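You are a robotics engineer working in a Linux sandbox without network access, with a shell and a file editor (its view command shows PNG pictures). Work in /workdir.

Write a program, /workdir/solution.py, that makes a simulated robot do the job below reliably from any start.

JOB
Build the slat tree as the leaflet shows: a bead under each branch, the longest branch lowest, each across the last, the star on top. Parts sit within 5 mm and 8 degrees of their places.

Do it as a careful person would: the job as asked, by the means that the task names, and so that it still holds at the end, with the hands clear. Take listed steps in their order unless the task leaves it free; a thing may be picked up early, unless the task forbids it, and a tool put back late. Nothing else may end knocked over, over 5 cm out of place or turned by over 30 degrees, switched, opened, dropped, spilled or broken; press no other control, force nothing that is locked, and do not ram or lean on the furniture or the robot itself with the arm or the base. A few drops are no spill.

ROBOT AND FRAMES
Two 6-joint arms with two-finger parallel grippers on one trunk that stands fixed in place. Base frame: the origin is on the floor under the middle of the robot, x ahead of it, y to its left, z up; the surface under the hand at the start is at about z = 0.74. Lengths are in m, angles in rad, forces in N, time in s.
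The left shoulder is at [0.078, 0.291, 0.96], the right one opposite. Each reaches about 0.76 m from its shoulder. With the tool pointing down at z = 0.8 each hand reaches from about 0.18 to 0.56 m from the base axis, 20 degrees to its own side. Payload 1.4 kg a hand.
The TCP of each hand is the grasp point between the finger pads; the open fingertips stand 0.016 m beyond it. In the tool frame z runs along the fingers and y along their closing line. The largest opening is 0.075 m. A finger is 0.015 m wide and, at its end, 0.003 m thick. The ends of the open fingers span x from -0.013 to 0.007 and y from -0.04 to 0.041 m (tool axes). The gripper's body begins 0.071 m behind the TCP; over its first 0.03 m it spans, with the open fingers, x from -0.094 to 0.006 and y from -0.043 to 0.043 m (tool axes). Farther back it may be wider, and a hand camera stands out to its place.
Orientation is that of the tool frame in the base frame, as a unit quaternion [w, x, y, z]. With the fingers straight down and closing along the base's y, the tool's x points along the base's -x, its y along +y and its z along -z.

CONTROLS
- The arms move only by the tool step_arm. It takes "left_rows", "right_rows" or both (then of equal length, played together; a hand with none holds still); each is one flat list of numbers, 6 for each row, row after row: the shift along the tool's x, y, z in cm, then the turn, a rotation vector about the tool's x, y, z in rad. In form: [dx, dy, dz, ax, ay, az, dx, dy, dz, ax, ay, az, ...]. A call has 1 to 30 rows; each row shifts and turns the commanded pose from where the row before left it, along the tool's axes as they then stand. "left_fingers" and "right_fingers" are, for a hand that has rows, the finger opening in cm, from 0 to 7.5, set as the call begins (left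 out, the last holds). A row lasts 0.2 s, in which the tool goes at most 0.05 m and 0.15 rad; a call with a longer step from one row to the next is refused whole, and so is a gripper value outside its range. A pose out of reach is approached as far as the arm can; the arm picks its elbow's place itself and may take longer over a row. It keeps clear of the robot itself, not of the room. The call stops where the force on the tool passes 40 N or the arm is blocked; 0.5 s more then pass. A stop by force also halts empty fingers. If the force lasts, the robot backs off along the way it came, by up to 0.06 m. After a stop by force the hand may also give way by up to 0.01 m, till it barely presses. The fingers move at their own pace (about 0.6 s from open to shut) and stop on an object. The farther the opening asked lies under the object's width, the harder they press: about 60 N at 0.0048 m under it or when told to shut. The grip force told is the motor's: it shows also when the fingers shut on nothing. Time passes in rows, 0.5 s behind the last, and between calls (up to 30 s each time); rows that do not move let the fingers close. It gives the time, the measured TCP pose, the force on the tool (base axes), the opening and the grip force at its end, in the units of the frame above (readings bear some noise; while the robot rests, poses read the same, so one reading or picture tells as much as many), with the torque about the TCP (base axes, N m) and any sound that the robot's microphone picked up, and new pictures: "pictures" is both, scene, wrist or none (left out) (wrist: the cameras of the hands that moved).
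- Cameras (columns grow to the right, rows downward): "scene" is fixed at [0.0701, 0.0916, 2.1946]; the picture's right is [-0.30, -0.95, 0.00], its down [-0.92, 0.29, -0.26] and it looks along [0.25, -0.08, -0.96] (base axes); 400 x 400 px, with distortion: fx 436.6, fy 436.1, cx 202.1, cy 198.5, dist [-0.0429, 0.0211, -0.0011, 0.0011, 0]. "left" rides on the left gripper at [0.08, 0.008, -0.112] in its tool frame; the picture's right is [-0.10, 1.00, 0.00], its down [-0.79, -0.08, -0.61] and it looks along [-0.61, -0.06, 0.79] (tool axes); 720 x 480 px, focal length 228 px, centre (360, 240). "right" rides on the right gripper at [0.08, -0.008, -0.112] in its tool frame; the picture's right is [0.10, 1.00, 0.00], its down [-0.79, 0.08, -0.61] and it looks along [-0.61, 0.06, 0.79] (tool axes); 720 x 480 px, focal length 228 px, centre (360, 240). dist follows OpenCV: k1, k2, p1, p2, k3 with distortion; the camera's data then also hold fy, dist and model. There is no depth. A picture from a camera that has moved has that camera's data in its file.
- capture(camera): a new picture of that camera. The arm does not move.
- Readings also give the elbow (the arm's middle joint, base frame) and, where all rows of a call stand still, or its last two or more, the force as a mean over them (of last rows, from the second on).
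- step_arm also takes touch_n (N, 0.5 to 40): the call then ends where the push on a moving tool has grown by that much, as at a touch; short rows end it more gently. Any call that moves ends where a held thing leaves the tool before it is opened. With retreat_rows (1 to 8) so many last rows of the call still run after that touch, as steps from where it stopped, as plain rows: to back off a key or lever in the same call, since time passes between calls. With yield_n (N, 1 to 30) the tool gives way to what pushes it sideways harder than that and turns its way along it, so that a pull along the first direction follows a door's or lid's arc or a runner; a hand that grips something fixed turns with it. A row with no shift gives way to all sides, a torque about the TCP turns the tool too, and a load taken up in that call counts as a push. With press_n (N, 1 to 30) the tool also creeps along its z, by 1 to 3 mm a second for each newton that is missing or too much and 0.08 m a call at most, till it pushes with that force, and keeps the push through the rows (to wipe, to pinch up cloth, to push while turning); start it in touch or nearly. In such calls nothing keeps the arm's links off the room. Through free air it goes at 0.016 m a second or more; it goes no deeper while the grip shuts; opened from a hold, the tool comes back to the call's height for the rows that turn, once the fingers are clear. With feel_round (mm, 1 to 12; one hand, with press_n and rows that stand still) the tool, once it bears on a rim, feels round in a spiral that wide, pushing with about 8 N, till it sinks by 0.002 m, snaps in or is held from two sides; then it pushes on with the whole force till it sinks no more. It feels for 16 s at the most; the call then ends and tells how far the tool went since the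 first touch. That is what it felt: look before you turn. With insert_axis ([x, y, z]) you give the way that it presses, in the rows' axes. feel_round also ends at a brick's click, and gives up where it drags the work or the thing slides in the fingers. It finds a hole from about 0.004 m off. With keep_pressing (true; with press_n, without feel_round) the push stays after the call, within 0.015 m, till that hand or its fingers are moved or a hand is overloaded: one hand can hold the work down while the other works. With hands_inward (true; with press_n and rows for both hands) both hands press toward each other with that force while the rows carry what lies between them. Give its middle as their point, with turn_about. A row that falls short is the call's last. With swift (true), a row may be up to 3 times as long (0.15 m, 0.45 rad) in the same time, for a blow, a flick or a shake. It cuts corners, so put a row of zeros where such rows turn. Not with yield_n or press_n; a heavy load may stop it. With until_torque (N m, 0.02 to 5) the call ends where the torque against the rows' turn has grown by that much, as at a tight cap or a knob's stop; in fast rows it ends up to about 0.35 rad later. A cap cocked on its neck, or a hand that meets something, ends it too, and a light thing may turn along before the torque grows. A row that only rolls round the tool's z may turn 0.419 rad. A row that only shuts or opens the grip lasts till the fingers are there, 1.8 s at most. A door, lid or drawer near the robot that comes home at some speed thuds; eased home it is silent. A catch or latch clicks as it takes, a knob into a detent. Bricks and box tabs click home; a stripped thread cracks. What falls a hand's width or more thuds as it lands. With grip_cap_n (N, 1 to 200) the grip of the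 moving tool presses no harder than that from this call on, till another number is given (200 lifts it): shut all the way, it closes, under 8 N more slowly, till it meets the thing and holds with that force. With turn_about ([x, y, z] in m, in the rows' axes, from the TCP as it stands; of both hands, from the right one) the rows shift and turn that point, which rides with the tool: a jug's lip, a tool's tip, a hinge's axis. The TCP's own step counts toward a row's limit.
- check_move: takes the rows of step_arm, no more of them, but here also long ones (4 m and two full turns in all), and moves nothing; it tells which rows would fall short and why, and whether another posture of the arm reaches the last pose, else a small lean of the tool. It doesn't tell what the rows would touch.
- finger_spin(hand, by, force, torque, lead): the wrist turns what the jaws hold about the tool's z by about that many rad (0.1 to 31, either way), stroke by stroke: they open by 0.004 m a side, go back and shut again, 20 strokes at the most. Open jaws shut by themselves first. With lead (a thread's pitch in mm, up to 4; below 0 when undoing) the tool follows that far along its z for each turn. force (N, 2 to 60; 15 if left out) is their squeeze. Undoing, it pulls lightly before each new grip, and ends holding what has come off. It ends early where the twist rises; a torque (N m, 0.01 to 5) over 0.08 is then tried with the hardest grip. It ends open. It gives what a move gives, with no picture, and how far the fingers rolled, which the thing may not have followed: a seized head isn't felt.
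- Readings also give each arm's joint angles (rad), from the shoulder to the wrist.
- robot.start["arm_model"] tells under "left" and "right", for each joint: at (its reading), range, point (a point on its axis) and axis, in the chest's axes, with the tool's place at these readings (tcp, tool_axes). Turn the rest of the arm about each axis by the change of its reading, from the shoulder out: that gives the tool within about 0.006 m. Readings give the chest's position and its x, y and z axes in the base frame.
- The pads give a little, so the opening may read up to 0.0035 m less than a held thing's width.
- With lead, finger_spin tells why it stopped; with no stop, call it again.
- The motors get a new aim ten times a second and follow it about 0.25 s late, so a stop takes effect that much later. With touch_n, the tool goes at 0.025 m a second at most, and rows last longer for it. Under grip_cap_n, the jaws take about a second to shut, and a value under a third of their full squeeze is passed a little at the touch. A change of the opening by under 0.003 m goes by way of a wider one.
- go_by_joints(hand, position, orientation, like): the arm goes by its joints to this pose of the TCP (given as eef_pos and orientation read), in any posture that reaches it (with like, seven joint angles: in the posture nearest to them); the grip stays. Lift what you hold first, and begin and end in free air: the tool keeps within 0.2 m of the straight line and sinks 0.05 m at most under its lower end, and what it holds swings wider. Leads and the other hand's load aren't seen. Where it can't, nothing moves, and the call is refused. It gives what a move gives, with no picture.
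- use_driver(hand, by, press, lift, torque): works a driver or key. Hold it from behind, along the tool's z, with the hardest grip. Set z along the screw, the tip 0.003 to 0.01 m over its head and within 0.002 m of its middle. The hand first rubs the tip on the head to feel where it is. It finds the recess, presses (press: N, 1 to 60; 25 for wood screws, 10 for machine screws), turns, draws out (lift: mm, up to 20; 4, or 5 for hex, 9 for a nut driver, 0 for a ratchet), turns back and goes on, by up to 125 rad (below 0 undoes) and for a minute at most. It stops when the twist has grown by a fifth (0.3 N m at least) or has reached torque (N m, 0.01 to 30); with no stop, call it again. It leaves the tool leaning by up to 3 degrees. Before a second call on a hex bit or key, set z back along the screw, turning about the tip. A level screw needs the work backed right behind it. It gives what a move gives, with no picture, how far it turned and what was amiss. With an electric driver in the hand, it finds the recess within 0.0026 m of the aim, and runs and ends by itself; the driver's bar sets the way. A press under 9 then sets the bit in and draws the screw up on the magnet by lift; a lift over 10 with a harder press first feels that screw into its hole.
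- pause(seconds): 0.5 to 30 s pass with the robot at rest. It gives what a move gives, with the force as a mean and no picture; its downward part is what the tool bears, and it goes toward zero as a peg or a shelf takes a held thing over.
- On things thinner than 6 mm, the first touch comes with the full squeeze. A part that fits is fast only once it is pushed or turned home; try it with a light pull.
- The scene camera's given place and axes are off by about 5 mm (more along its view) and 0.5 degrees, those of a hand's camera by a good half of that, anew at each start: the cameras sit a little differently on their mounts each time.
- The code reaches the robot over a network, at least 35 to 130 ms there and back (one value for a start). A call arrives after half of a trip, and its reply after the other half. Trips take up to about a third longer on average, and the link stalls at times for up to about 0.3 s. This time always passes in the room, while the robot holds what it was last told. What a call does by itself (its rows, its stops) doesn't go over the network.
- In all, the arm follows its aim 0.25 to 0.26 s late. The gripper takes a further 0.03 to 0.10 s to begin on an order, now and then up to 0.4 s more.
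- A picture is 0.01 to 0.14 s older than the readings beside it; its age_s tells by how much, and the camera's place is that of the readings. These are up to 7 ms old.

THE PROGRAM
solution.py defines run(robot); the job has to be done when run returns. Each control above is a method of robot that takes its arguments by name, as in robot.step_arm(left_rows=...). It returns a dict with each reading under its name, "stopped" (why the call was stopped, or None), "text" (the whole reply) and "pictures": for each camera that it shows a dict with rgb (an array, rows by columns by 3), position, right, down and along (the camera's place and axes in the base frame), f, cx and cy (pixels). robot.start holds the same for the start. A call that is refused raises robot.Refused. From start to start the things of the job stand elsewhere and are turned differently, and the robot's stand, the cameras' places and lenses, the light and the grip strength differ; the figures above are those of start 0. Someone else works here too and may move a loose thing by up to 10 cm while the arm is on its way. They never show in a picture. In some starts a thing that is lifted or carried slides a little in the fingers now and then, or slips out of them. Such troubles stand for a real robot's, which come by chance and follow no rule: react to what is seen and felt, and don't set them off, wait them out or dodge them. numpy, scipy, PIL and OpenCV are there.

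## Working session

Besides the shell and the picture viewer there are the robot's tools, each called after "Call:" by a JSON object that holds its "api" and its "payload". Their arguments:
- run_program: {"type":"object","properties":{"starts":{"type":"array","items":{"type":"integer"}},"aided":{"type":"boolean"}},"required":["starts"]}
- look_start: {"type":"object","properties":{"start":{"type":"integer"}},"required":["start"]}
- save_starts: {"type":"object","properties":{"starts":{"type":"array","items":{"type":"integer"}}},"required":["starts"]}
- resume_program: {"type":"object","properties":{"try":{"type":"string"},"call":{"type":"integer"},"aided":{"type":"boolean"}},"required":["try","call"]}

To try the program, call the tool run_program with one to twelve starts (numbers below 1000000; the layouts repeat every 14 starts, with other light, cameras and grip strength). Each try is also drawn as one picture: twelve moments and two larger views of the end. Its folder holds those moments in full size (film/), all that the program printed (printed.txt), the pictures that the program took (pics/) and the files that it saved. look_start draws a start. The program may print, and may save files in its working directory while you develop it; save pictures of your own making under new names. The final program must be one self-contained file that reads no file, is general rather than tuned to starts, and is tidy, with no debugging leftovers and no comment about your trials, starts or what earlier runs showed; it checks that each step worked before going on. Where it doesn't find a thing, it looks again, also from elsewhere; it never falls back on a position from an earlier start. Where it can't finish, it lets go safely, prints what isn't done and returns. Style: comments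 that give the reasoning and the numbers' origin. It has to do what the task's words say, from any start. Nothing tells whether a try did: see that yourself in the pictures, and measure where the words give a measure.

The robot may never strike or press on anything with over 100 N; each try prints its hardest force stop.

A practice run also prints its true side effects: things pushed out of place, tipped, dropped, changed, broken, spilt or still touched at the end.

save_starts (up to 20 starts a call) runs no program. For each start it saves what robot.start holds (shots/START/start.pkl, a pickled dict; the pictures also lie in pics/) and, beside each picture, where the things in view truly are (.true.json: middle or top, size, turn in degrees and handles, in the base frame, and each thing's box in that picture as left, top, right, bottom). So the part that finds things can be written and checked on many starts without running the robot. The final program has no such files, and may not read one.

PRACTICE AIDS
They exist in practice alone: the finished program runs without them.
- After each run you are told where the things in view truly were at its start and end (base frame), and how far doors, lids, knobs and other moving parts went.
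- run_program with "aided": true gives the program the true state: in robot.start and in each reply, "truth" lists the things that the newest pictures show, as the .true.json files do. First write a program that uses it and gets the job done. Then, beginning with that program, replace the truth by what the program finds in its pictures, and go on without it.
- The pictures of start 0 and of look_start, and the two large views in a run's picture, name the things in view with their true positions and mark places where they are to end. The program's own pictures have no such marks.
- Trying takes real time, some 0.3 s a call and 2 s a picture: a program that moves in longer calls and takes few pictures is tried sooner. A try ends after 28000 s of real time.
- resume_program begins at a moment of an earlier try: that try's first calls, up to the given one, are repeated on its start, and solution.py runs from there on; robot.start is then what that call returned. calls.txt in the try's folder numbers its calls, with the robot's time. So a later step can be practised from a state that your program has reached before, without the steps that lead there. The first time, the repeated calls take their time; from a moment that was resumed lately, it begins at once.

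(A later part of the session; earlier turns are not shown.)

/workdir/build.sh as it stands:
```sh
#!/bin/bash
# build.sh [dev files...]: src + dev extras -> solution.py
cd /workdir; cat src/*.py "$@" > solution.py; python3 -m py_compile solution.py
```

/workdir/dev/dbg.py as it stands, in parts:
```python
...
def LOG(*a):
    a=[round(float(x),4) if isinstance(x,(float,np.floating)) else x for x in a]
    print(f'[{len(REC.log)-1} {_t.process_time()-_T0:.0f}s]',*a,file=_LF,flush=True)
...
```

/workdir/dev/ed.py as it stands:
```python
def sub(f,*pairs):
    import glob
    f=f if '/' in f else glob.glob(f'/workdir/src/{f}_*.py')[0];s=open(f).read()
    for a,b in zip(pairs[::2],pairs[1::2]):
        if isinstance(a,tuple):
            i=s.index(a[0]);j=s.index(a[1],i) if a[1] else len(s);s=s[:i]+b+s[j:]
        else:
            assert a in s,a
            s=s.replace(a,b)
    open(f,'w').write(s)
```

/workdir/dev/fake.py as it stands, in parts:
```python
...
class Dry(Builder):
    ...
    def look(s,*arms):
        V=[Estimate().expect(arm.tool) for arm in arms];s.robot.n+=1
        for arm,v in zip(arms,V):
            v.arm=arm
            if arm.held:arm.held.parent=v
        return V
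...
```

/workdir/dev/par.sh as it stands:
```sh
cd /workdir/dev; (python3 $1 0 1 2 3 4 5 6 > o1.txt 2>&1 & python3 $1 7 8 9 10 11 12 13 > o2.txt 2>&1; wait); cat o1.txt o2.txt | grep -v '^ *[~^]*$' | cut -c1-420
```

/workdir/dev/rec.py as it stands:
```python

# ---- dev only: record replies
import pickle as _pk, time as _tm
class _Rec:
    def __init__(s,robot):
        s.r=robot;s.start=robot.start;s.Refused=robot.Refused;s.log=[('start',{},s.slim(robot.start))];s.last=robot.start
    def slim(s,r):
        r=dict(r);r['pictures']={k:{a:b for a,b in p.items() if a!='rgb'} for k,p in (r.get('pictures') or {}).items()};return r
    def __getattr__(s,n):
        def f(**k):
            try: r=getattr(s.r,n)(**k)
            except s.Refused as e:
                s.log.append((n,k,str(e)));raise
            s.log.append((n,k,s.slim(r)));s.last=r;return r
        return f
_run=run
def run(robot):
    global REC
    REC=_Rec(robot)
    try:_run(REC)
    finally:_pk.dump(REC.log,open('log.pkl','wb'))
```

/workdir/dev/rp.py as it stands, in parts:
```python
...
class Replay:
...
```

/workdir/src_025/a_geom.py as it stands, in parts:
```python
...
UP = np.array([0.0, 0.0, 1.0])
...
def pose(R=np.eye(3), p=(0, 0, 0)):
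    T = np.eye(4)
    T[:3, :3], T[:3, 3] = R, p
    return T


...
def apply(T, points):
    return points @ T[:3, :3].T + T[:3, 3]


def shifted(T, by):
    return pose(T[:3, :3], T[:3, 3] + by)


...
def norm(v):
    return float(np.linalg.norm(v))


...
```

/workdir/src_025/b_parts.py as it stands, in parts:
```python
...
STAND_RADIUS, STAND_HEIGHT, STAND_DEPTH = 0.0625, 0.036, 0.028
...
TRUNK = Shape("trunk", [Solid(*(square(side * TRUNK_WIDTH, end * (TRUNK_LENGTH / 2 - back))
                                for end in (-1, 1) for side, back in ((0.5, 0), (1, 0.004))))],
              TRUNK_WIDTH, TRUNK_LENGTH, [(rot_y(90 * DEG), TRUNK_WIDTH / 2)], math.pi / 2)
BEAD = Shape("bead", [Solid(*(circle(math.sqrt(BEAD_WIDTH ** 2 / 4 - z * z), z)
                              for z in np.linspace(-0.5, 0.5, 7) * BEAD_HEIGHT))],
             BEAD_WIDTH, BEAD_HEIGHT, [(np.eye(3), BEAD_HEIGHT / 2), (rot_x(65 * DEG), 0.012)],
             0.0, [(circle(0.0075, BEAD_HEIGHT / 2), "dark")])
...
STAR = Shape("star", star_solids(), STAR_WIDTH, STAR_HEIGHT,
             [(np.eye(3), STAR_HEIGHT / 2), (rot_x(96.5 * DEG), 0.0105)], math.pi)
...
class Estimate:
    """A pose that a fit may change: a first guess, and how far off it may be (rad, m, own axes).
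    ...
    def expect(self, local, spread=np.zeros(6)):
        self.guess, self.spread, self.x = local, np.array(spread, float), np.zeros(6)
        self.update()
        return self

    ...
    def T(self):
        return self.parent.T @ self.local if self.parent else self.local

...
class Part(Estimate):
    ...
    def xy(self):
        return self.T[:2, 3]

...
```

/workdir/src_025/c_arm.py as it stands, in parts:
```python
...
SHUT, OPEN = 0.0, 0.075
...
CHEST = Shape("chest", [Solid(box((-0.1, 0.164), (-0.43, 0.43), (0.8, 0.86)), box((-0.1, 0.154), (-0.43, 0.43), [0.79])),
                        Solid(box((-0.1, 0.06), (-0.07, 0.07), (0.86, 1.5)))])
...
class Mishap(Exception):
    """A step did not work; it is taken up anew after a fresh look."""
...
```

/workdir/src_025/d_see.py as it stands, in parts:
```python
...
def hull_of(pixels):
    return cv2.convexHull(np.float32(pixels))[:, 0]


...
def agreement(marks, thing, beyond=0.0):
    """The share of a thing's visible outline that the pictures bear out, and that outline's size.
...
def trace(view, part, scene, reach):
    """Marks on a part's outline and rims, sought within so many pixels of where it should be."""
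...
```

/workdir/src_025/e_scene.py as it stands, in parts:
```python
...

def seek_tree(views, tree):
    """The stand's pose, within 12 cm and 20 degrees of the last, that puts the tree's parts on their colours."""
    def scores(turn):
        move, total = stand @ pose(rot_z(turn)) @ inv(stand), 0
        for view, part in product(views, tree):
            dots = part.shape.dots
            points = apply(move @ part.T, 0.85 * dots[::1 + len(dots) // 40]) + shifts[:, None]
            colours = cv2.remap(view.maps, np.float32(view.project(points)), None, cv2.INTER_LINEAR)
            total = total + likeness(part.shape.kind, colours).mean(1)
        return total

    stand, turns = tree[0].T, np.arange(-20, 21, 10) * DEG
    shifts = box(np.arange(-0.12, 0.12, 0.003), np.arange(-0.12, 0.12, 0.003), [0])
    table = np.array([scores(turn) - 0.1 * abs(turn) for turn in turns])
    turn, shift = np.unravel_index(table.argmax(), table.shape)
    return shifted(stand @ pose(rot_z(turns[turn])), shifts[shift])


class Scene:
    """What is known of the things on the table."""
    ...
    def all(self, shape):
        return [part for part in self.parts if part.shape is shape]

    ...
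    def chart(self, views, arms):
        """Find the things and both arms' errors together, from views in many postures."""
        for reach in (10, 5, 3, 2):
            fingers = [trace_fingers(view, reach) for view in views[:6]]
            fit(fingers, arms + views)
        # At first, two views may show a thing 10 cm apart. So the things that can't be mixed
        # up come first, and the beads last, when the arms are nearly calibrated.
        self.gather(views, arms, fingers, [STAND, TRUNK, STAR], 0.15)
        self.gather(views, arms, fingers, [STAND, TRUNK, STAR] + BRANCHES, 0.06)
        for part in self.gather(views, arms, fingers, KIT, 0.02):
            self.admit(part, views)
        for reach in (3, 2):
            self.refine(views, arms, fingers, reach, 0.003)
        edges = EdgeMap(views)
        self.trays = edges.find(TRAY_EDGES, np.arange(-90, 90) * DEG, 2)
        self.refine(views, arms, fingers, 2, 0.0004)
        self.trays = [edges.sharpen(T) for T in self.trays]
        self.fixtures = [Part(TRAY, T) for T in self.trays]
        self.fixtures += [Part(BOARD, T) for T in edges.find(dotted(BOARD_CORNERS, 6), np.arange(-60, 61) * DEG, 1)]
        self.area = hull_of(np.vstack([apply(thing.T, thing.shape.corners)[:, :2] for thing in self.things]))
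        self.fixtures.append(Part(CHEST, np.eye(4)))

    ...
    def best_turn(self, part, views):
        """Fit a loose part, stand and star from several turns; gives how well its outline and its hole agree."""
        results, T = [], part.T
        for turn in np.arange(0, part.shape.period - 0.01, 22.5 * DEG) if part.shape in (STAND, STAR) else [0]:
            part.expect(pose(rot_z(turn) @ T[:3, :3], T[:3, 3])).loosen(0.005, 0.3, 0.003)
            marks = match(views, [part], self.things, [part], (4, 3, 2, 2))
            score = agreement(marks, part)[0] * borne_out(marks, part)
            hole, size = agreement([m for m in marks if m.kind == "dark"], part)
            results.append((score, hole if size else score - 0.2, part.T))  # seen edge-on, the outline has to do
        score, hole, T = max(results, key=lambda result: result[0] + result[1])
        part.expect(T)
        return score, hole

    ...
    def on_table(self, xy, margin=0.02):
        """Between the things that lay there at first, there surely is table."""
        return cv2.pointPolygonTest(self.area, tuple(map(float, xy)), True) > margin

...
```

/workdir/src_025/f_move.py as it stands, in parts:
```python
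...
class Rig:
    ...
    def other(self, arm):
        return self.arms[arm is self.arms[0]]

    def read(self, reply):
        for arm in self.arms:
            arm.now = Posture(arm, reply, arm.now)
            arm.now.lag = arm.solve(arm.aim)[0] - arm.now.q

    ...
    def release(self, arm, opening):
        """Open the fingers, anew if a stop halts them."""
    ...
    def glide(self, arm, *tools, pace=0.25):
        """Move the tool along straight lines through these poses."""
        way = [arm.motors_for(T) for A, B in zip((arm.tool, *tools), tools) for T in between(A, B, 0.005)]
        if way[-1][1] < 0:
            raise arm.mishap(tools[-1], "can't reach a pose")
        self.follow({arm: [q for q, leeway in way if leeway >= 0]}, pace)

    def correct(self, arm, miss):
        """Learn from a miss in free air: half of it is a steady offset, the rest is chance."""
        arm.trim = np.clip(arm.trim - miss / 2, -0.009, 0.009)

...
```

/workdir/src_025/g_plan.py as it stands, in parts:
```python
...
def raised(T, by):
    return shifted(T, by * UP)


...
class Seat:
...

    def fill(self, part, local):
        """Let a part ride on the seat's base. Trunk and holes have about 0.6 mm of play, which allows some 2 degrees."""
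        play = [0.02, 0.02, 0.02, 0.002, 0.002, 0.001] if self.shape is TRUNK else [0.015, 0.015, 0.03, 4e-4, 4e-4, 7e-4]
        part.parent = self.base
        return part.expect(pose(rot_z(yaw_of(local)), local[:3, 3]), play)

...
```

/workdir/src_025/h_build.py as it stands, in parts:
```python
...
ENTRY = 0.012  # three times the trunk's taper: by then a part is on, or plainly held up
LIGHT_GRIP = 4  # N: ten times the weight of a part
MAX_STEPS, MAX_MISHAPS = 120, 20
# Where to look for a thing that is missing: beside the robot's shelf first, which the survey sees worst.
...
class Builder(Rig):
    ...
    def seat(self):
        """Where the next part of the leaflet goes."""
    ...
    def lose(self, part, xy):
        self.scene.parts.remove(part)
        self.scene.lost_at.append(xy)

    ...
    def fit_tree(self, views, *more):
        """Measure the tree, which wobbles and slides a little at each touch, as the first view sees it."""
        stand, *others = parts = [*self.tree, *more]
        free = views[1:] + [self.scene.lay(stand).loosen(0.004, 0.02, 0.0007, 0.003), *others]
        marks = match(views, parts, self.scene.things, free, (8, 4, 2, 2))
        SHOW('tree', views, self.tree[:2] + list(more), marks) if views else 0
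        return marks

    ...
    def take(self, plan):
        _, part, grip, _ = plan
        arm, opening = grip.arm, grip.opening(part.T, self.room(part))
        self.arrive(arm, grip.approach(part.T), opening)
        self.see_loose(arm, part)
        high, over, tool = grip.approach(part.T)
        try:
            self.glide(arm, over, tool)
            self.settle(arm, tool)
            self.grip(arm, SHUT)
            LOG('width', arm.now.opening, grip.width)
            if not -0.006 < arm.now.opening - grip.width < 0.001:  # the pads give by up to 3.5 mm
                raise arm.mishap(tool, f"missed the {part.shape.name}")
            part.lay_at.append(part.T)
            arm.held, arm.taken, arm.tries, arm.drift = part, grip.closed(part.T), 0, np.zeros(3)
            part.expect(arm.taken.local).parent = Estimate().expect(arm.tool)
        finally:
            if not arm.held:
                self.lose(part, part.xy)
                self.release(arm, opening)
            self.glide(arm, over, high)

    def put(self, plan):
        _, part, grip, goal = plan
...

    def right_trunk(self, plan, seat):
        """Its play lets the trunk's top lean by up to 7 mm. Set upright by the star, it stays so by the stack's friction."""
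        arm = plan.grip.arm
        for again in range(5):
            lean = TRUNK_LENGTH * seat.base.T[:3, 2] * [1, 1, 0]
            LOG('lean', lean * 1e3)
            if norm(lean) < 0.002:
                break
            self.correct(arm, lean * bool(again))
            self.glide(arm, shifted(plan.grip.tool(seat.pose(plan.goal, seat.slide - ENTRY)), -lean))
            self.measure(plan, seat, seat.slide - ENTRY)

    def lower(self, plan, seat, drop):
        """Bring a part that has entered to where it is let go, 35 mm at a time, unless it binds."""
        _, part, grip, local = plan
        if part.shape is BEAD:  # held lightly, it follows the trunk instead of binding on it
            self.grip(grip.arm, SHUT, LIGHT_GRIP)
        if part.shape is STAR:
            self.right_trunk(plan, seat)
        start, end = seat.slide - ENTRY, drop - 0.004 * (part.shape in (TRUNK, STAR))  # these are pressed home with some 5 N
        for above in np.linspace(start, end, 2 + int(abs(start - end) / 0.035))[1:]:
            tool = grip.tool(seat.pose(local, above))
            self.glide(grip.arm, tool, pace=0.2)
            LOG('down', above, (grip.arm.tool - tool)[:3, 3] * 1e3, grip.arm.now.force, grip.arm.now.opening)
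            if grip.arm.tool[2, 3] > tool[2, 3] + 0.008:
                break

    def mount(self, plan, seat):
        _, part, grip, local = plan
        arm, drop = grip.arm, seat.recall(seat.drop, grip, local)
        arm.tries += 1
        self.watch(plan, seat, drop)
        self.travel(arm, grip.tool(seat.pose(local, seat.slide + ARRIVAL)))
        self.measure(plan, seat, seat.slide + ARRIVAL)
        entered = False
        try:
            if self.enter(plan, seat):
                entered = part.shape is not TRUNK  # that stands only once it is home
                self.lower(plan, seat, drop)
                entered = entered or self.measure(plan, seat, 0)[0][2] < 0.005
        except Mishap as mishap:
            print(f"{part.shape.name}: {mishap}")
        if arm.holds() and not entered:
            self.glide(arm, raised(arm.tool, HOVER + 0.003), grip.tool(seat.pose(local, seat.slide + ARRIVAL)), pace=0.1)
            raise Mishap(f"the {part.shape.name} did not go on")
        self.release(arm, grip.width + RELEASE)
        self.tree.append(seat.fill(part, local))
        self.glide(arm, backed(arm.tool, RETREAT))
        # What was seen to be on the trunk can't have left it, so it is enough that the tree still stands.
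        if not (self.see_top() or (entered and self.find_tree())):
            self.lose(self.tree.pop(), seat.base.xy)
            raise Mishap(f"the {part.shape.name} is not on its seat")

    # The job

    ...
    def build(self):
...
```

View /workdir/v1.png

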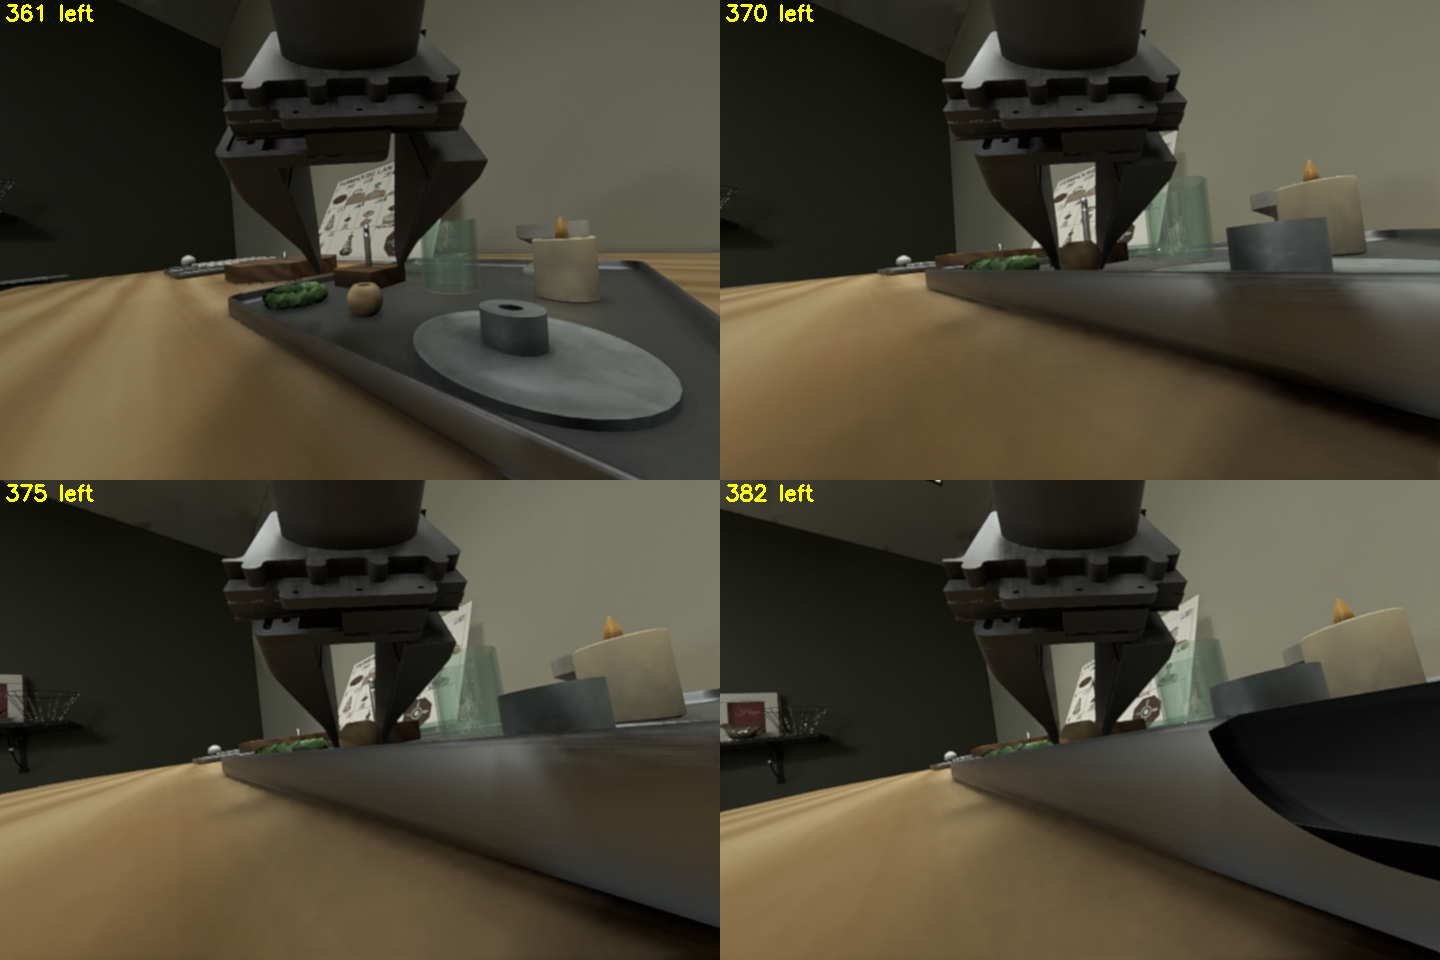

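```bash
cd /workdir/dev; cat > h10.py <<'E'
from rp import *
import lib
for s in map(int,sys.argv[1:]):
  for d in [x for k in (28+s,42+s) for x in glob.glob(f'/workdir/runs/02[45]_start{k}')]:
    R=Replay(d,24);B=lib.Builder(R);lib.SHOW=lambda *a:0;lib.LOG=lambda *a:0;S=B.scene;o=[]
    def admit(part,views):
        if part.shape is BEAD and all(norm(p.T[:3, 3] - part.T[:3, 3]) > 0.02 for p in S.parts):
            sc=S.best_turn(part,views);m=[m for v in views for m in trace(v,part,S.things,2)];o.append((part,sc,agreement(m,part)[1],agreement([k for k in m if k.kind=='dark'],part)[1]))
        Scene.admit(S,part,views)
    S.admit=admit
    try:B.build()
    except Stop:pass
    H=hull_of(np.vstack([apply(t.T,t.shape.corners)[:,:2] for t in S.things if t.shape not in(BEAD,CHEST)]));H2=hull_of(np.vstack([apply(t.T,t.shape.corners)[:,:2] for t in S.parts if t.shape is not BEAD]))
    f=lambda p,H:-cv2.pointPolygonTest(H,tuple(map(float,p.xy)),True)
    A=np.array([[f(p,H),f(p,H2),*sc,n,h] for p,sc,n,h in o if p in S.parts and abs(p.xy[1])<.7])
    print(d[-2:],len(A),'max',A.max(0)[:2],'min',A.min(0)[2:],[np.r_[p.xy,f(p,H),f(p,H2),sc,n,h].round(2).tolist() for p,sc,n,h in o if (p not in S.parts or abs(p.xy[1])>.7) and sc[0]>.3])
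E
bash par.sh h10.py
```

```text
28 7 max [-0.048  0.156] min [  0.79    0.868 373.    103.   ] [[0.67, -0.07, -0.17, 0.06, 0.41, 0.46, 370.0, 70.0], [0.67, -0.05, -0.17, 0.06, 0.32, 0.29, 360.0, 60.0]]
42 7 max [-0.048  0.156] min [  0.839   0.867 366.     96.   ] [[0.67, -0.06, -0.17, 0.06, 0.4, 0.37, 379.0, 71.0], [0.49, -0.11, -0.25, -0.1, 0.59, 0.39, 66.0, 0.0], [0.67, -0.05, -0.17, 0.06, 0.33, 0.22, 364.0, 61.0]]
29 7 max [0.033 0.173] min [  0.794   0.845 379.    101.   ] []
43 7 max [0.032 0.173] min [  0.862   0.908 364.     98.   ] [[0.69, -0.05, -0.17, 0.07, 0.34, 0.28, 305.0, 45.0], [0.69, -0.06, -0.17, 0.07, 0.38, 0.51, 308.0, 51.0]]
30 6 max [0.091 0.296] min [  0.817   0.899 197.     57.   ] [[0.57, -0.12, -0.18, -0.01, 0.39, 0.45, 499.0, 124.0], [0.47, 0.83, 0.44, 0.45, 0.75, 0.55, 39.0, 0.0]]
44 6 max [0.09  0.296] min [  0.828   0.901 188.     52.   ] [[0.47, 0.83, 0.44, 0.45, 0.74, 0.54, 46.0, 0.0]]
31 7 max [0.049 0.093] min [  0.773   0.893 301.     82.   ] [[0.05, 0.76, 0.4, 0.45, 0.46, 0.26, 31.0, 0.0]]
45 7 max [0.049 0.093] min [  0.772   0.848 287.     83.   ] [[0.74, -0.09, -0.17, 0.05, 0.34, 0.45, 280.0, 26.0]]
32 7 max [0.056 0.252] min [  0.788   0.87  152.     38.   ] [[0.52, 0.83, 0.41, 0.41, 0.78, 0.58, 91.0, 0.0], [0.66, -0.16, -0.18, 0.05, 0.48, 0.47, 359.0, 58.0], [0.67, -0.17, -0.17, 0.06, 0.36, 0.55, 353.0, 52.0]]
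46 7 max [0.054 0.251] min [  0.802   0.894 188.     47.   ] [[0.52, 0.83, 0.41, 0.41, 0.79, 0.59, 88.0, 0.0], [0.67, -0.18, -0.17, 0.06, 0.32, 0.44, 353.0, 57.0]]
33 7 max [-0.014  0.126] min [  0.761   0.861 348.     50.   ] [[0.75, -0.01, -0.18, 0.08, 0.43, 0.36, 264.0, 41.0], [0.76, -0.02, -0.17, 0.09, 0.32, 0.5, 243.0, 29.0]]
47 7 max [-0.015  0.126] min [  0.793   0.853 348.     48.   ] [[0.75, -0.01, -0.17, 0.08, 0.4, 0.21, 259.0, 28.0], [0.75, -0.02, -0.18, 0.08, 0.45, 0.43, 256.0, 21.0], [0.77, -0.12, -0.14, 0.13, 0.33, 0.37, 218.0, 8.0]]
34 7 max [-0.018  0.16 ] min [  0.808   0.924 331.     84.   ] []
48 7 max [-0.017  0.16 ] min [  0.806   0.9   336.     81.   ] [[0.64, 0.03, -0.17, -0.06, 0.31, 0.21, 405.0, 85.0], [0.64, 0.01, -0.17, -0.06, 0.31, 0.44, 401.0, 84.0]]
35 7 max [0.063 0.289] min [  0.779   0.851 238.     70.   ] []
49 7 max [0.064 0.289] min [  0.768   0.829 240.     70.   ] []
36 7 max [0.052 0.246] min [  0.815   0.88  288.     27.   ] [[0.75, 0.0, -0.18, 0.08, 0.54, 0.36, 278.0, 39.0], [0.75, -0.0, -0.18, 0.07, 0.58, 0.49, 280.0, 40.0]]
50 7 max [0.05  0.246] min [  0.787   0.883 264.     27.   ] [[0.76, 0.01, -0.17, 0.08, 0.33, 0.15, 268.0, 39.0]]
37 7 max [0.057 0.243] min [  0.777   0.874 212.     62.   ] [[0.62, 0.0, -0.17, 0.07, 0.3, 0.42, 440.0, 103.0]]
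51 7 max [0.056 0.243] min [  0.818   0.945 257.     67.   ] [[0.62, 0.0, -0.17, 0.07, 0.31, 0.43, 459.0, 106.0]]
38 7 max [0.017 0.159] min [  0.661   0.849 412.     98.   ] [[0.83, -0.04, -0.16, 0.09, 0.34, 0.14, 192.0, 0.0]]
39 7 max [0.041 0.264] min [  0.855   0.95  214.     63.   ] [[0.52, 0.78, 0.46, 0.47, 0.77, 0.57, 86.0, 0.0], [0.69, -0.21, -0.18, 0.08, 0.4, 0.48, 344.0, 63.0]]
40 7 max [-0.022  0.039] min [  0.753   0.89  381.     63.   ] [[0.75, -0.07, -0.18, 0.12, 0.55, 0.43, 253.0, 24.0], [0.75, -0.08, -0.17, 0.12, 0.39, 0.42, 252.0, 26.0]]
41 7 max [0.053 0.259] min [  0.81    0.906 270.     66.   ] [[0.72, 0.04, -0.17, -0.04, 0.3, 0.23, 312.0, 44.0], [0.71, 0.02, -0.18, -0.04, 0.43, 0.37, 315.0, 43.0]]
```

```bash
cd /workdir/runs; grep -A32 "right hand stopped" 025_start51/log.txt | cut -c1-170; grep -B12 "right hand stopped" 025_start51/log.txt | cut -c1-170
```

```text
[204 44s] MISHAP the right hand stopped in row 13 (right hand): the held thing left the tool; the commanded pose is now the measured one
[205 44s] MISHAP the 158 mm branch has slipped out
[211 46s] sighted 158 mm branch 0.8392 True [334.68 251.86 749.12] 94.5033 [0. 0. 1.]
[211 46s] search 
[211 46s] take 158 mm branch right 52.0 0.9728
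[217 46s] before branch 0.24/73
[217 46s] MISHAP the 158 mm branch is no longer where it was
[223 47s] sighted 158 mm branch 0.8925 True [330.92 251.66 755.23] 93.9958 [0. 0. 1.]
[223 47s] search 
[223 47s] take 158 mm branch right 52.0 0.9691
[228 47s] before branch 0.37/71
[228 47s] MISHAP the 158 mm branch is no longer where it was
[233 48s] search 
[238 48s] sighted 158 mm branch 0.8862 True [328.97 259.14 749.74] 91.1612 [0. 0. 1.]
[238 48s] search 
[238 48s] take 158 mm branch right 52.0 1.0663
[241 48s] before branch 0.20/77
[241 48s] MISHAP the 158 mm branch is no longer where it was
[247 49s] sighted 158 mm branch 0.907 True [331.38 251.29 754.42] 91.0956 [0. 0. 1.]
[247 49s] search 
[247 49s] take 158 mm branch right 52.0 0.9642
[252 49s] before branch 0.35/78
[252 49s] MISHAP the 158 mm branch is no longer where it was
[256 50s] sighted 158 mm branch 0.7956 True [330.47 251.65 756.51] 93.1955 [0. 0. 1.]
[256 50s] search 
[256 50s] take 158 mm branch right 52.0 0.9673
[261 50s] before branch 0.55/67
[261 50s] MISHAP the 158 mm branch is no longer where it was
[266 50s] search 
[269 50s] sighted 158 mm branch 0.8673 True [332.97 260.64 747.82] 92.7638 [0. 0. 1.]
[269 50s] search 
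[269 51s] take 158 mm branch right 52.0 0.976
[273 51s] before branch 0.33/63
[183 40s] down 0.1345 [-0.31 -0.24  0.56] [-2.5  0.5  2.9] 0.0247
[184 40s] down 0.0999 [-0.16 -1.17  0.89] [-1.6 -0.3  3.9] 0.0247
[185 40s] down 0.0654 [-0.32 -1.23  0.86] [-1.8 -0.1  2.8] 0.0245
[188 40s] tree stand 0.66/221 | trunk 0.97/268
[188 40s] take 158 mm branch right 52.0 1.1436
[194 41s] before branch 0.92/81
[195 41s] settle [2.39 0.05 0.41] [ -5.3 -12.5   4.5]
[196 41s] settle [ 0.99  0.93 -0.51] [ 5.5  9.9 -2.4]
[197 41s] width 0.023 0.024
[199 41s] held branch 0.00/0
[199 41s] in hand 2 0.8022 1.0022 [-0.14 -0.07  0.23] [-0.36  1.18 -0.47]
[199 41s] mount 158 mm branch 0.3496
[204 44s] MISHAP the right hand stopped in row 13 (right hand): the held thing left the tool; the commanded pose is now the measured one
```

```bash
cd /workdir/runs; for s in 40 41 42 45 47 49; do echo == $s; grep -A40 "mount star" 025_start$s/log.txt | grep -E "lean|down|off -" | cut -c1-140; done; cd ../dev; cat > h11.py <<'E'
from rp import *
import lib
for f in sorted(glob.glob('/workdir/src_025/*.py')): exec(compile(open(f).read(),f,'exec'),lib.__dict__)
for s in map(int,sys.argv[1:]):
    R=Replay(f'/workdir/runs/025_start{s}',9999);B=lib.Builder(R);lib.LOG=lambda *a:0;o=[]
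    def SHOW(tag,*a):
        n=sys._getframe(2).f_code.co_name
        if tag=='tree' and len(B.tree)>1 and (n=='see_top' or len(B.tree)>15):o.append(f"{len(B.tree)}{n[0]}{(B.tree[1].T[:2,2]*237).round(1).tolist()}")
    lib.SHOW=SHOW
    try:B.build()
    except Stop:pass
    print(s,*o,'stand tilt',B.tree[0].T[:2,2]*237)
E
(python3 h11.py 40 41 42 > o1.txt & python3 h11.py 45 47 49 > o2.txt; wait); cat o1.txt o2.txt
```

```text
== 40
[557 56s] off -0.012 [-0.66 -0.25  0.25] [-0.46  0.25  0.04] [8.2 5.9 3. ]
[557 56s] lean [-4.32  1.25  0.  ]
[559 56s] off -0.012 [ 0.5  -0.09  4.23] [ 0.57 -1.94  0.15] [-0.6 -0.1  1.7]
[559 56s] lean [0.99 1.25 0.  ]
[560 56s] down -0.004 [1.38 0.92 4.19] [-8.2 -6.2 -3.2] 0.0536
== 41
[522 63s] off -0.012 [-0.78 -0.14  2.07] [ 0.08 -0.1  -0.07] [4.3 2.2 3.5]
[522 63s] lean [-4.07  1.13  0.  ]
[524 63s] off -0.012 [ 0.27 -0.48 -1.04] [-0.56 -0.69  0.22] [-8.5 -1.  -3.5]
[524 63s] lean [-0.97 -0.65  0.  ]
[525 64s] down -0.004 [-0.31  3.05  3.62] [5.8 2.5 6.1] 0.0538
== 42
[504 66s] off -0.012 [-0.81  0.2   1.29] [-0.55  0.61  0.09] [1.2 2.5 0.2]
[504 66s] lean [-2.58 -1.56  0.  ]
[506 66s] off -0.012 [ 0.25 -0.1   1.58] [0.01 0.06 0.14] [-5.2 -4.3 -2. ]
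[506 66s] lean [-1.38 -1.32  0.  ]
[507 66s] down -0.004 [1.51 0.77 4.7 ] [3.7 4.  4.6] 0.0133
== 45
[467 60s] off -0.012 [-0.39  0.7  -1.21] [0.26 0.1  0.15] [3.4 5.7 1.5]
[467 60s] lean [-4.01  2.61  0.  ]
[469 61s] off -0.012 [ 0.22 -0.36 -0.27] [-0.37 -2.49 -0.47] [-2.1 -2.7 -3.7]
[469 61s] lean [2.37 1.01 0.  ]
[471 61s] off -0.012 [ 0.28 -0.16 -1.54] [-1.21  0.96  0.73] [2.6 5.  3.9]
[471 61s] lean [-1.84 -2.07  0.  ]
[473 61s] off -0.012 [ 0.11 -0.45 -1.51] [0.65 0.07 0.24] [4.4 5.8 1.5]
[473 61s] lean [0.05 0.29 0.  ]
[474 61s] down -0.004 [1.08 1.83 2.61] [-0.6 -2.4  2.7] 0.0129
== 47
[556 63s] off -0.012 [-1.02  0.62  2.43] [0.15 1.99 0.22] [1.9 3.7 2.1]
[556 63s] lean [-3.97  3.27  0.  ]
[558 63s] off -0.012 [-0.5   0.13 -1.13] [-0.89 -2.96  0.09] [3.6 7.2 4. ]
[558 63s] lean [ 2.41 -0.06  0.  ]
[560 64s] off -0.012 [-0.6   0.26 -0.46] [ 0.22  1.61 -0.25] [-1.6 -2.2 -0.9]
[560 64s] lean [-2.76  0.75  0.  ]
[562 64s] off -0.012 [-0.16  0.15 -1.24] [-0.79 -1.54  0.2 ] [4.6 7.1 1.3]
[562 64s] lean [ 1.39 -2.02  0.  ]
[564 64s] off -0.012 [-0.56  0.28 -0.23] [0.89 1.2  0.13] [-3.7 -4.8 -2.6]
[564 64s] lean [-3.3   2.09  0.  ]
[566 65s] off -0.012 [-0.21  0.25 -1.15] [-0.38 -2.92 -0.09] [3.2 4.6 4.9]
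[567 65s] down -0.004 [ 3.12 -0.29  3.02] [-5.9 -5.4  0.4] 0.013
== 49
[481 59s] off -0.012 [-0.03 -0.85 -0.96] [-1.39 -0.49  0.24] [4.5 3.1 2.7]
[481 59s] lean [-4.3  -1.19  0.  ]
[483 59s] off -0.012 [ 0.42 -1.02 -0.72] [ 0.81 -1.1   0.19] [-0.4 -0.3  2.4]
[483 59s] lean [0.06 1.31 0.  ]
[484 59s] down -0.004 [-1.15  2.07  2.99] [-6.8 -5.   0.5] 0.0133
Trying again: the trunk did not go on
40 2s[2.1, 1.1] 2s[2.2, -1.4] 3s[-6.0, 1.5] 4s[-5.3, 1.0] 5s[-5.3, 1.3] 6s[-5.7, 0.9] 7s[-6.5, 1.2] 8s[-6.4, 1.5] 9s[-5.4, 0.8] 10s[-5.9, 1.3] 11s[-4.4, -0.7] 12s[-5.6, 0.7] 13s[-6.6, 0.8] 14s[-5.7, 1.3] 15s[-5.5, 1.9] 16s[-5.6, 1.2] 16m[-4.8, 1.6] 16m[-4.8, 2.1] 16m[-4.4, 1.6] 16m[-4.5, 2.0] 16m[-4.3, 1.2] 16m[1.0, 1.3] 17s[-3.8, 0.7] stand tilt [-0.113  0.066]
Trying again: the trunk is no longer where it was
41 2s[0.7, -2.7] 3s[-2.5, -3.1] 4s[-3.6, 0.7] 5s[-1.3, 2.0] 6s[-3.5, 3.8] 7s[-4.2, 0.9] 8s[-3.2, 0.2] 9s[-3.2, 1.1] 10s[-4.0, -1.5] 11s[-3.9, 0.4] 12s[-2.6, -0.8] 13s[-3.9, 0.7] 14s[-3.8, 0.1] 15s[-4.0, 0.2] 16s[-3.0, 0.7] 16m[-3.4, 1.2] 16m[-4.2, 1.2] 16m[-4.1, 1.1] 16m[-1.0, -0.7] 17s[-3.1, 1.0] stand tilt [-0.1    0.104]
Trying again: the 136 mm branch is no longer where it was
42 2s[-1.3, -0.2] 3s[-3.7, -0.3] 4s[-2.9, -0.1] 5s[-2.3, 0.3] 6s[-2.2, 0.4] 7s[0.1, 0.1] 8s[-3.9, -0.6] 9s[-1.6, 0.5] 10s[-2.1, 1.3] 11s[-3.3, 2.2] 12s[-2.1, 0.0] 13s[-4.1, -0.9] 14s[-4.2, -1.5] 15s[-4.6, -1.9] 16s[-3.0, -0.1] 16m[-1.6, 0.1] 16m[-3.0, 0.0] 16m[-2.5, -0.2] 16m[-2.6, -1.6] 16m[-1.4, -1.3] 17s[-1.7, -1.0] stand tilt [-0.032 -0.014]
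45 2s[-2.5, -3.4] 3s[-3.0, -3.9] 4s[-3.3, -0.8] 5s[-1.5, 3.1] 6s[-4.0, 0.4] 7s[-3.3, 0.1] 8s[-3.2, 2.3] 9s[-2.8, 3.9] 10s[-4.8, 4.7] 11s[-5.4, 1.9] 12s[-4.6, 2.7] 13s[-5.0, 2.0] 14s[-4.7, 2.6] 15s[-4.9, 2.0] 16s[-4.1, 2.3] 16m[-4.2, 3.3] 16m[-4.0, 2.7] 16m[-3.9, 2.3] 16m[-3.8, 2.2] 16m[-4.0, 2.6] 16m[2.4, 1.0] 16m[-1.8, -2.1] 16m[0.1, 0.3] 17s[-4.1, 2.0] stand tilt [-0.149  0.148]
47 2s[-0.7, 0.8] 3s[-3.6, 2.8] 4s[-2.2, 3.9] 5s[-4.1, 3.0] 6s[-3.8, 4.7] 7s[-4.2, 3.4] 8s[-3.2, 5.7] 9s[-4.6, 3.9] 10s[-5.4, 4.2] 11s[-4.0, 4.8] 12s[-4.2, 6.0] 13s[-4.3, 4.2] 14s[-5.1, 4.2] 15s[-4.3, 4.7] 16s[-2.3, 2.7] 16m[-2.3, 3.3] 16m[-2.7, 2.9] 16m[-2.9, 2.9] 16m[-4.0, 3.3] 16m[2.4, -0.1] 16m[-2.8, 0.7] 16m[1.4, -2.0] 16m[-3.3, 2.1] 16m[4.8, -0.3] 17s[-2.8, 1.9] stand tilt [-0.244  0.165]
49 2s[-0.8, 0.6] 3s[-3.8, -4.3] 4s[-2.1, -2.6] 5s[-2.7, -0.2] 6s[1.0, -3.5] 7s[-4.3, -0.9] 8s[-3.5, -3.9] 9s[-3.5, -2.1] 10s[-3.5, -0.2] 11s[-4.8, -1.1] 12s[-4.6, -0.1] 13s[-4.7, -1.0] 14s[-3.1, 0.0] 15s[-4.7, 0.1] 16s[-4.0, -0.3] 16m[-4.3, 1.1] 16m[-4.3, 0.9] 16m[-4.3, -1.2] 16m[0.1, 1.3] 17s[-4.3, 0.3] stand tilt [-0.212  0.038]
```

```bash
cd /workdir/dev; cat > e11.py <<'E'
from ed import sub
sub('e','''            results.append((score, hole if size else score - 0.2, part.T))  # seen edge-on, the outline has to do
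''','''            edge_on = not size and abs(T[2, 2]) < 0.9  # then a tipped bead's flat sides have to do
            results.append((score, score - 0.2 if edge_on else hole, part.T))
''',
'''        self.area = hull_of(np.vstack([apply(thing.T, thing.shape.corners)[:, :2] for thing in self.things]))
''','''        # A bead that lies over 0.2 m beyond all else is some other round thing on another table.
        self.area = footprint(thing for thing in self.things if thing.shape is not BEAD)
        self.parts = [part for part in self.parts if self.on_table(part.xy, -0.2)]
        self.area = footprint(self.things)
''',
'''def seek_tree(''','''def footprint(things):
    return hull_of(np.vstack([apply(thing.T, thing.shape.corners)[:, :2] for thing in things]))


def seek_tree(''')
sub('g','''    def fill(self''','''    def lean(self, local, above):
        """How far that pose is off the plumb line through the stand's hole."""
        foot = apply(self.base.T, (STAND_DEPTH - self.base.shape.height) / 2 * UP)
        return (self.pose(local, above)[:3, 3] - foot) * [1, 1, 0]

    def fill(self''')
sub('h',('    def right_trunk','    def mount'),'''    def lower(self, plan, seat, drop):
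        """Bring a part that has entered to where it is let go, 30 mm at a time, unless it binds.

        Its play lets the trunk's top lean by 7 mm, and the stack keeps any lean with which it
        is laid. So the part goes down the plumb line, and the trunk's lean tells the hand's miss.
        """
        _, part, grip, local = plan
        arm, start = grip.arm, seat.slide - ENTRY
        if part.shape is BEAD:  # held lightly, it follows the trunk instead of binding on it
            self.grip(arm, SHUT, LIGHT_GRIP)
        end = -0.004 if part.shape in (TRUNK, STAR) else max(drop, seat.slide - LOWEST)  # these are pressed home with some 5 N
        top = shifted(grip.tool(seat.pose(local, start)), -seat.lean(local, start))
        for above in np.linspace(start, end, 2 + int(abs(start - end) / 0.03))[1:]:
            tool = raised(top, above - start)
            self.glide(arm, tool, pace=0.2)
            if arm.tool[2, 3] > tool[2, 3] + 0.008:
                break
            self.fit_tree(self.look(arm, self.other(arm)), part)
            LOG('down', above, (arm.tool - tool)[:3, 3] * 1e3, arm.now.force, 'miss', seat.lean(local, above)[:2] * 1e3, 'lean', seat.base.T[:2, 2] * 237)
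            self.correct(arm, 1.6 * seat.lean(local, above))

''',
'''MAX_STEPS, MAX''','''LOWEST = 0.15  # under the trunk's tip: farther down, 1 mm of the hand's miss would tilt the top by over 3 mm
MAX_STEPS, MAX''',
'''            part.expect(arm.taken.local).parent = Estimate().expect(arm.tool)
        finally:
            if not arm.held:
                self.lose(part, part.xy)
                self.release(arm, opening)
            self.glide(arm, over, high)
''','''            part.expect(arm.taken.local).parent = Estimate().expect(arm.tool)
            self.glide(arm, over, high)
        except Mishap:  # also what does not come up freely is let go
            self.lose(part, part.xy)
            self.release(arm, opening)
            self.glide(arm, over, high)
            raise
''',
'''            raise Mishap(f"the {part.shape.name} is not on its seat")
''','''            raise Mishap(f"the {part.shape.name} is not on its seat")
        LOG('STANDS', len(self.tree), self.tree[1].T[:2, 2] * 237)
''')
E
python3 e11.py; cat > short.py <<'E'

# ---- dev only: stop early
_step0=Builder.step
def _sstep(s):
    if len(s.tree)==10:raise RuntimeError('short')
    return _step0(s)
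Builder.step=_sstep
E
python3 fake.py 3; cd ..; ./build.sh dev/dbg.py dev/short.py dev/rec.py
```

```text
3: put bead; put 70 mm branch; push 48 mm branch; TREE 17 calls 482 rows 2838 32s
```

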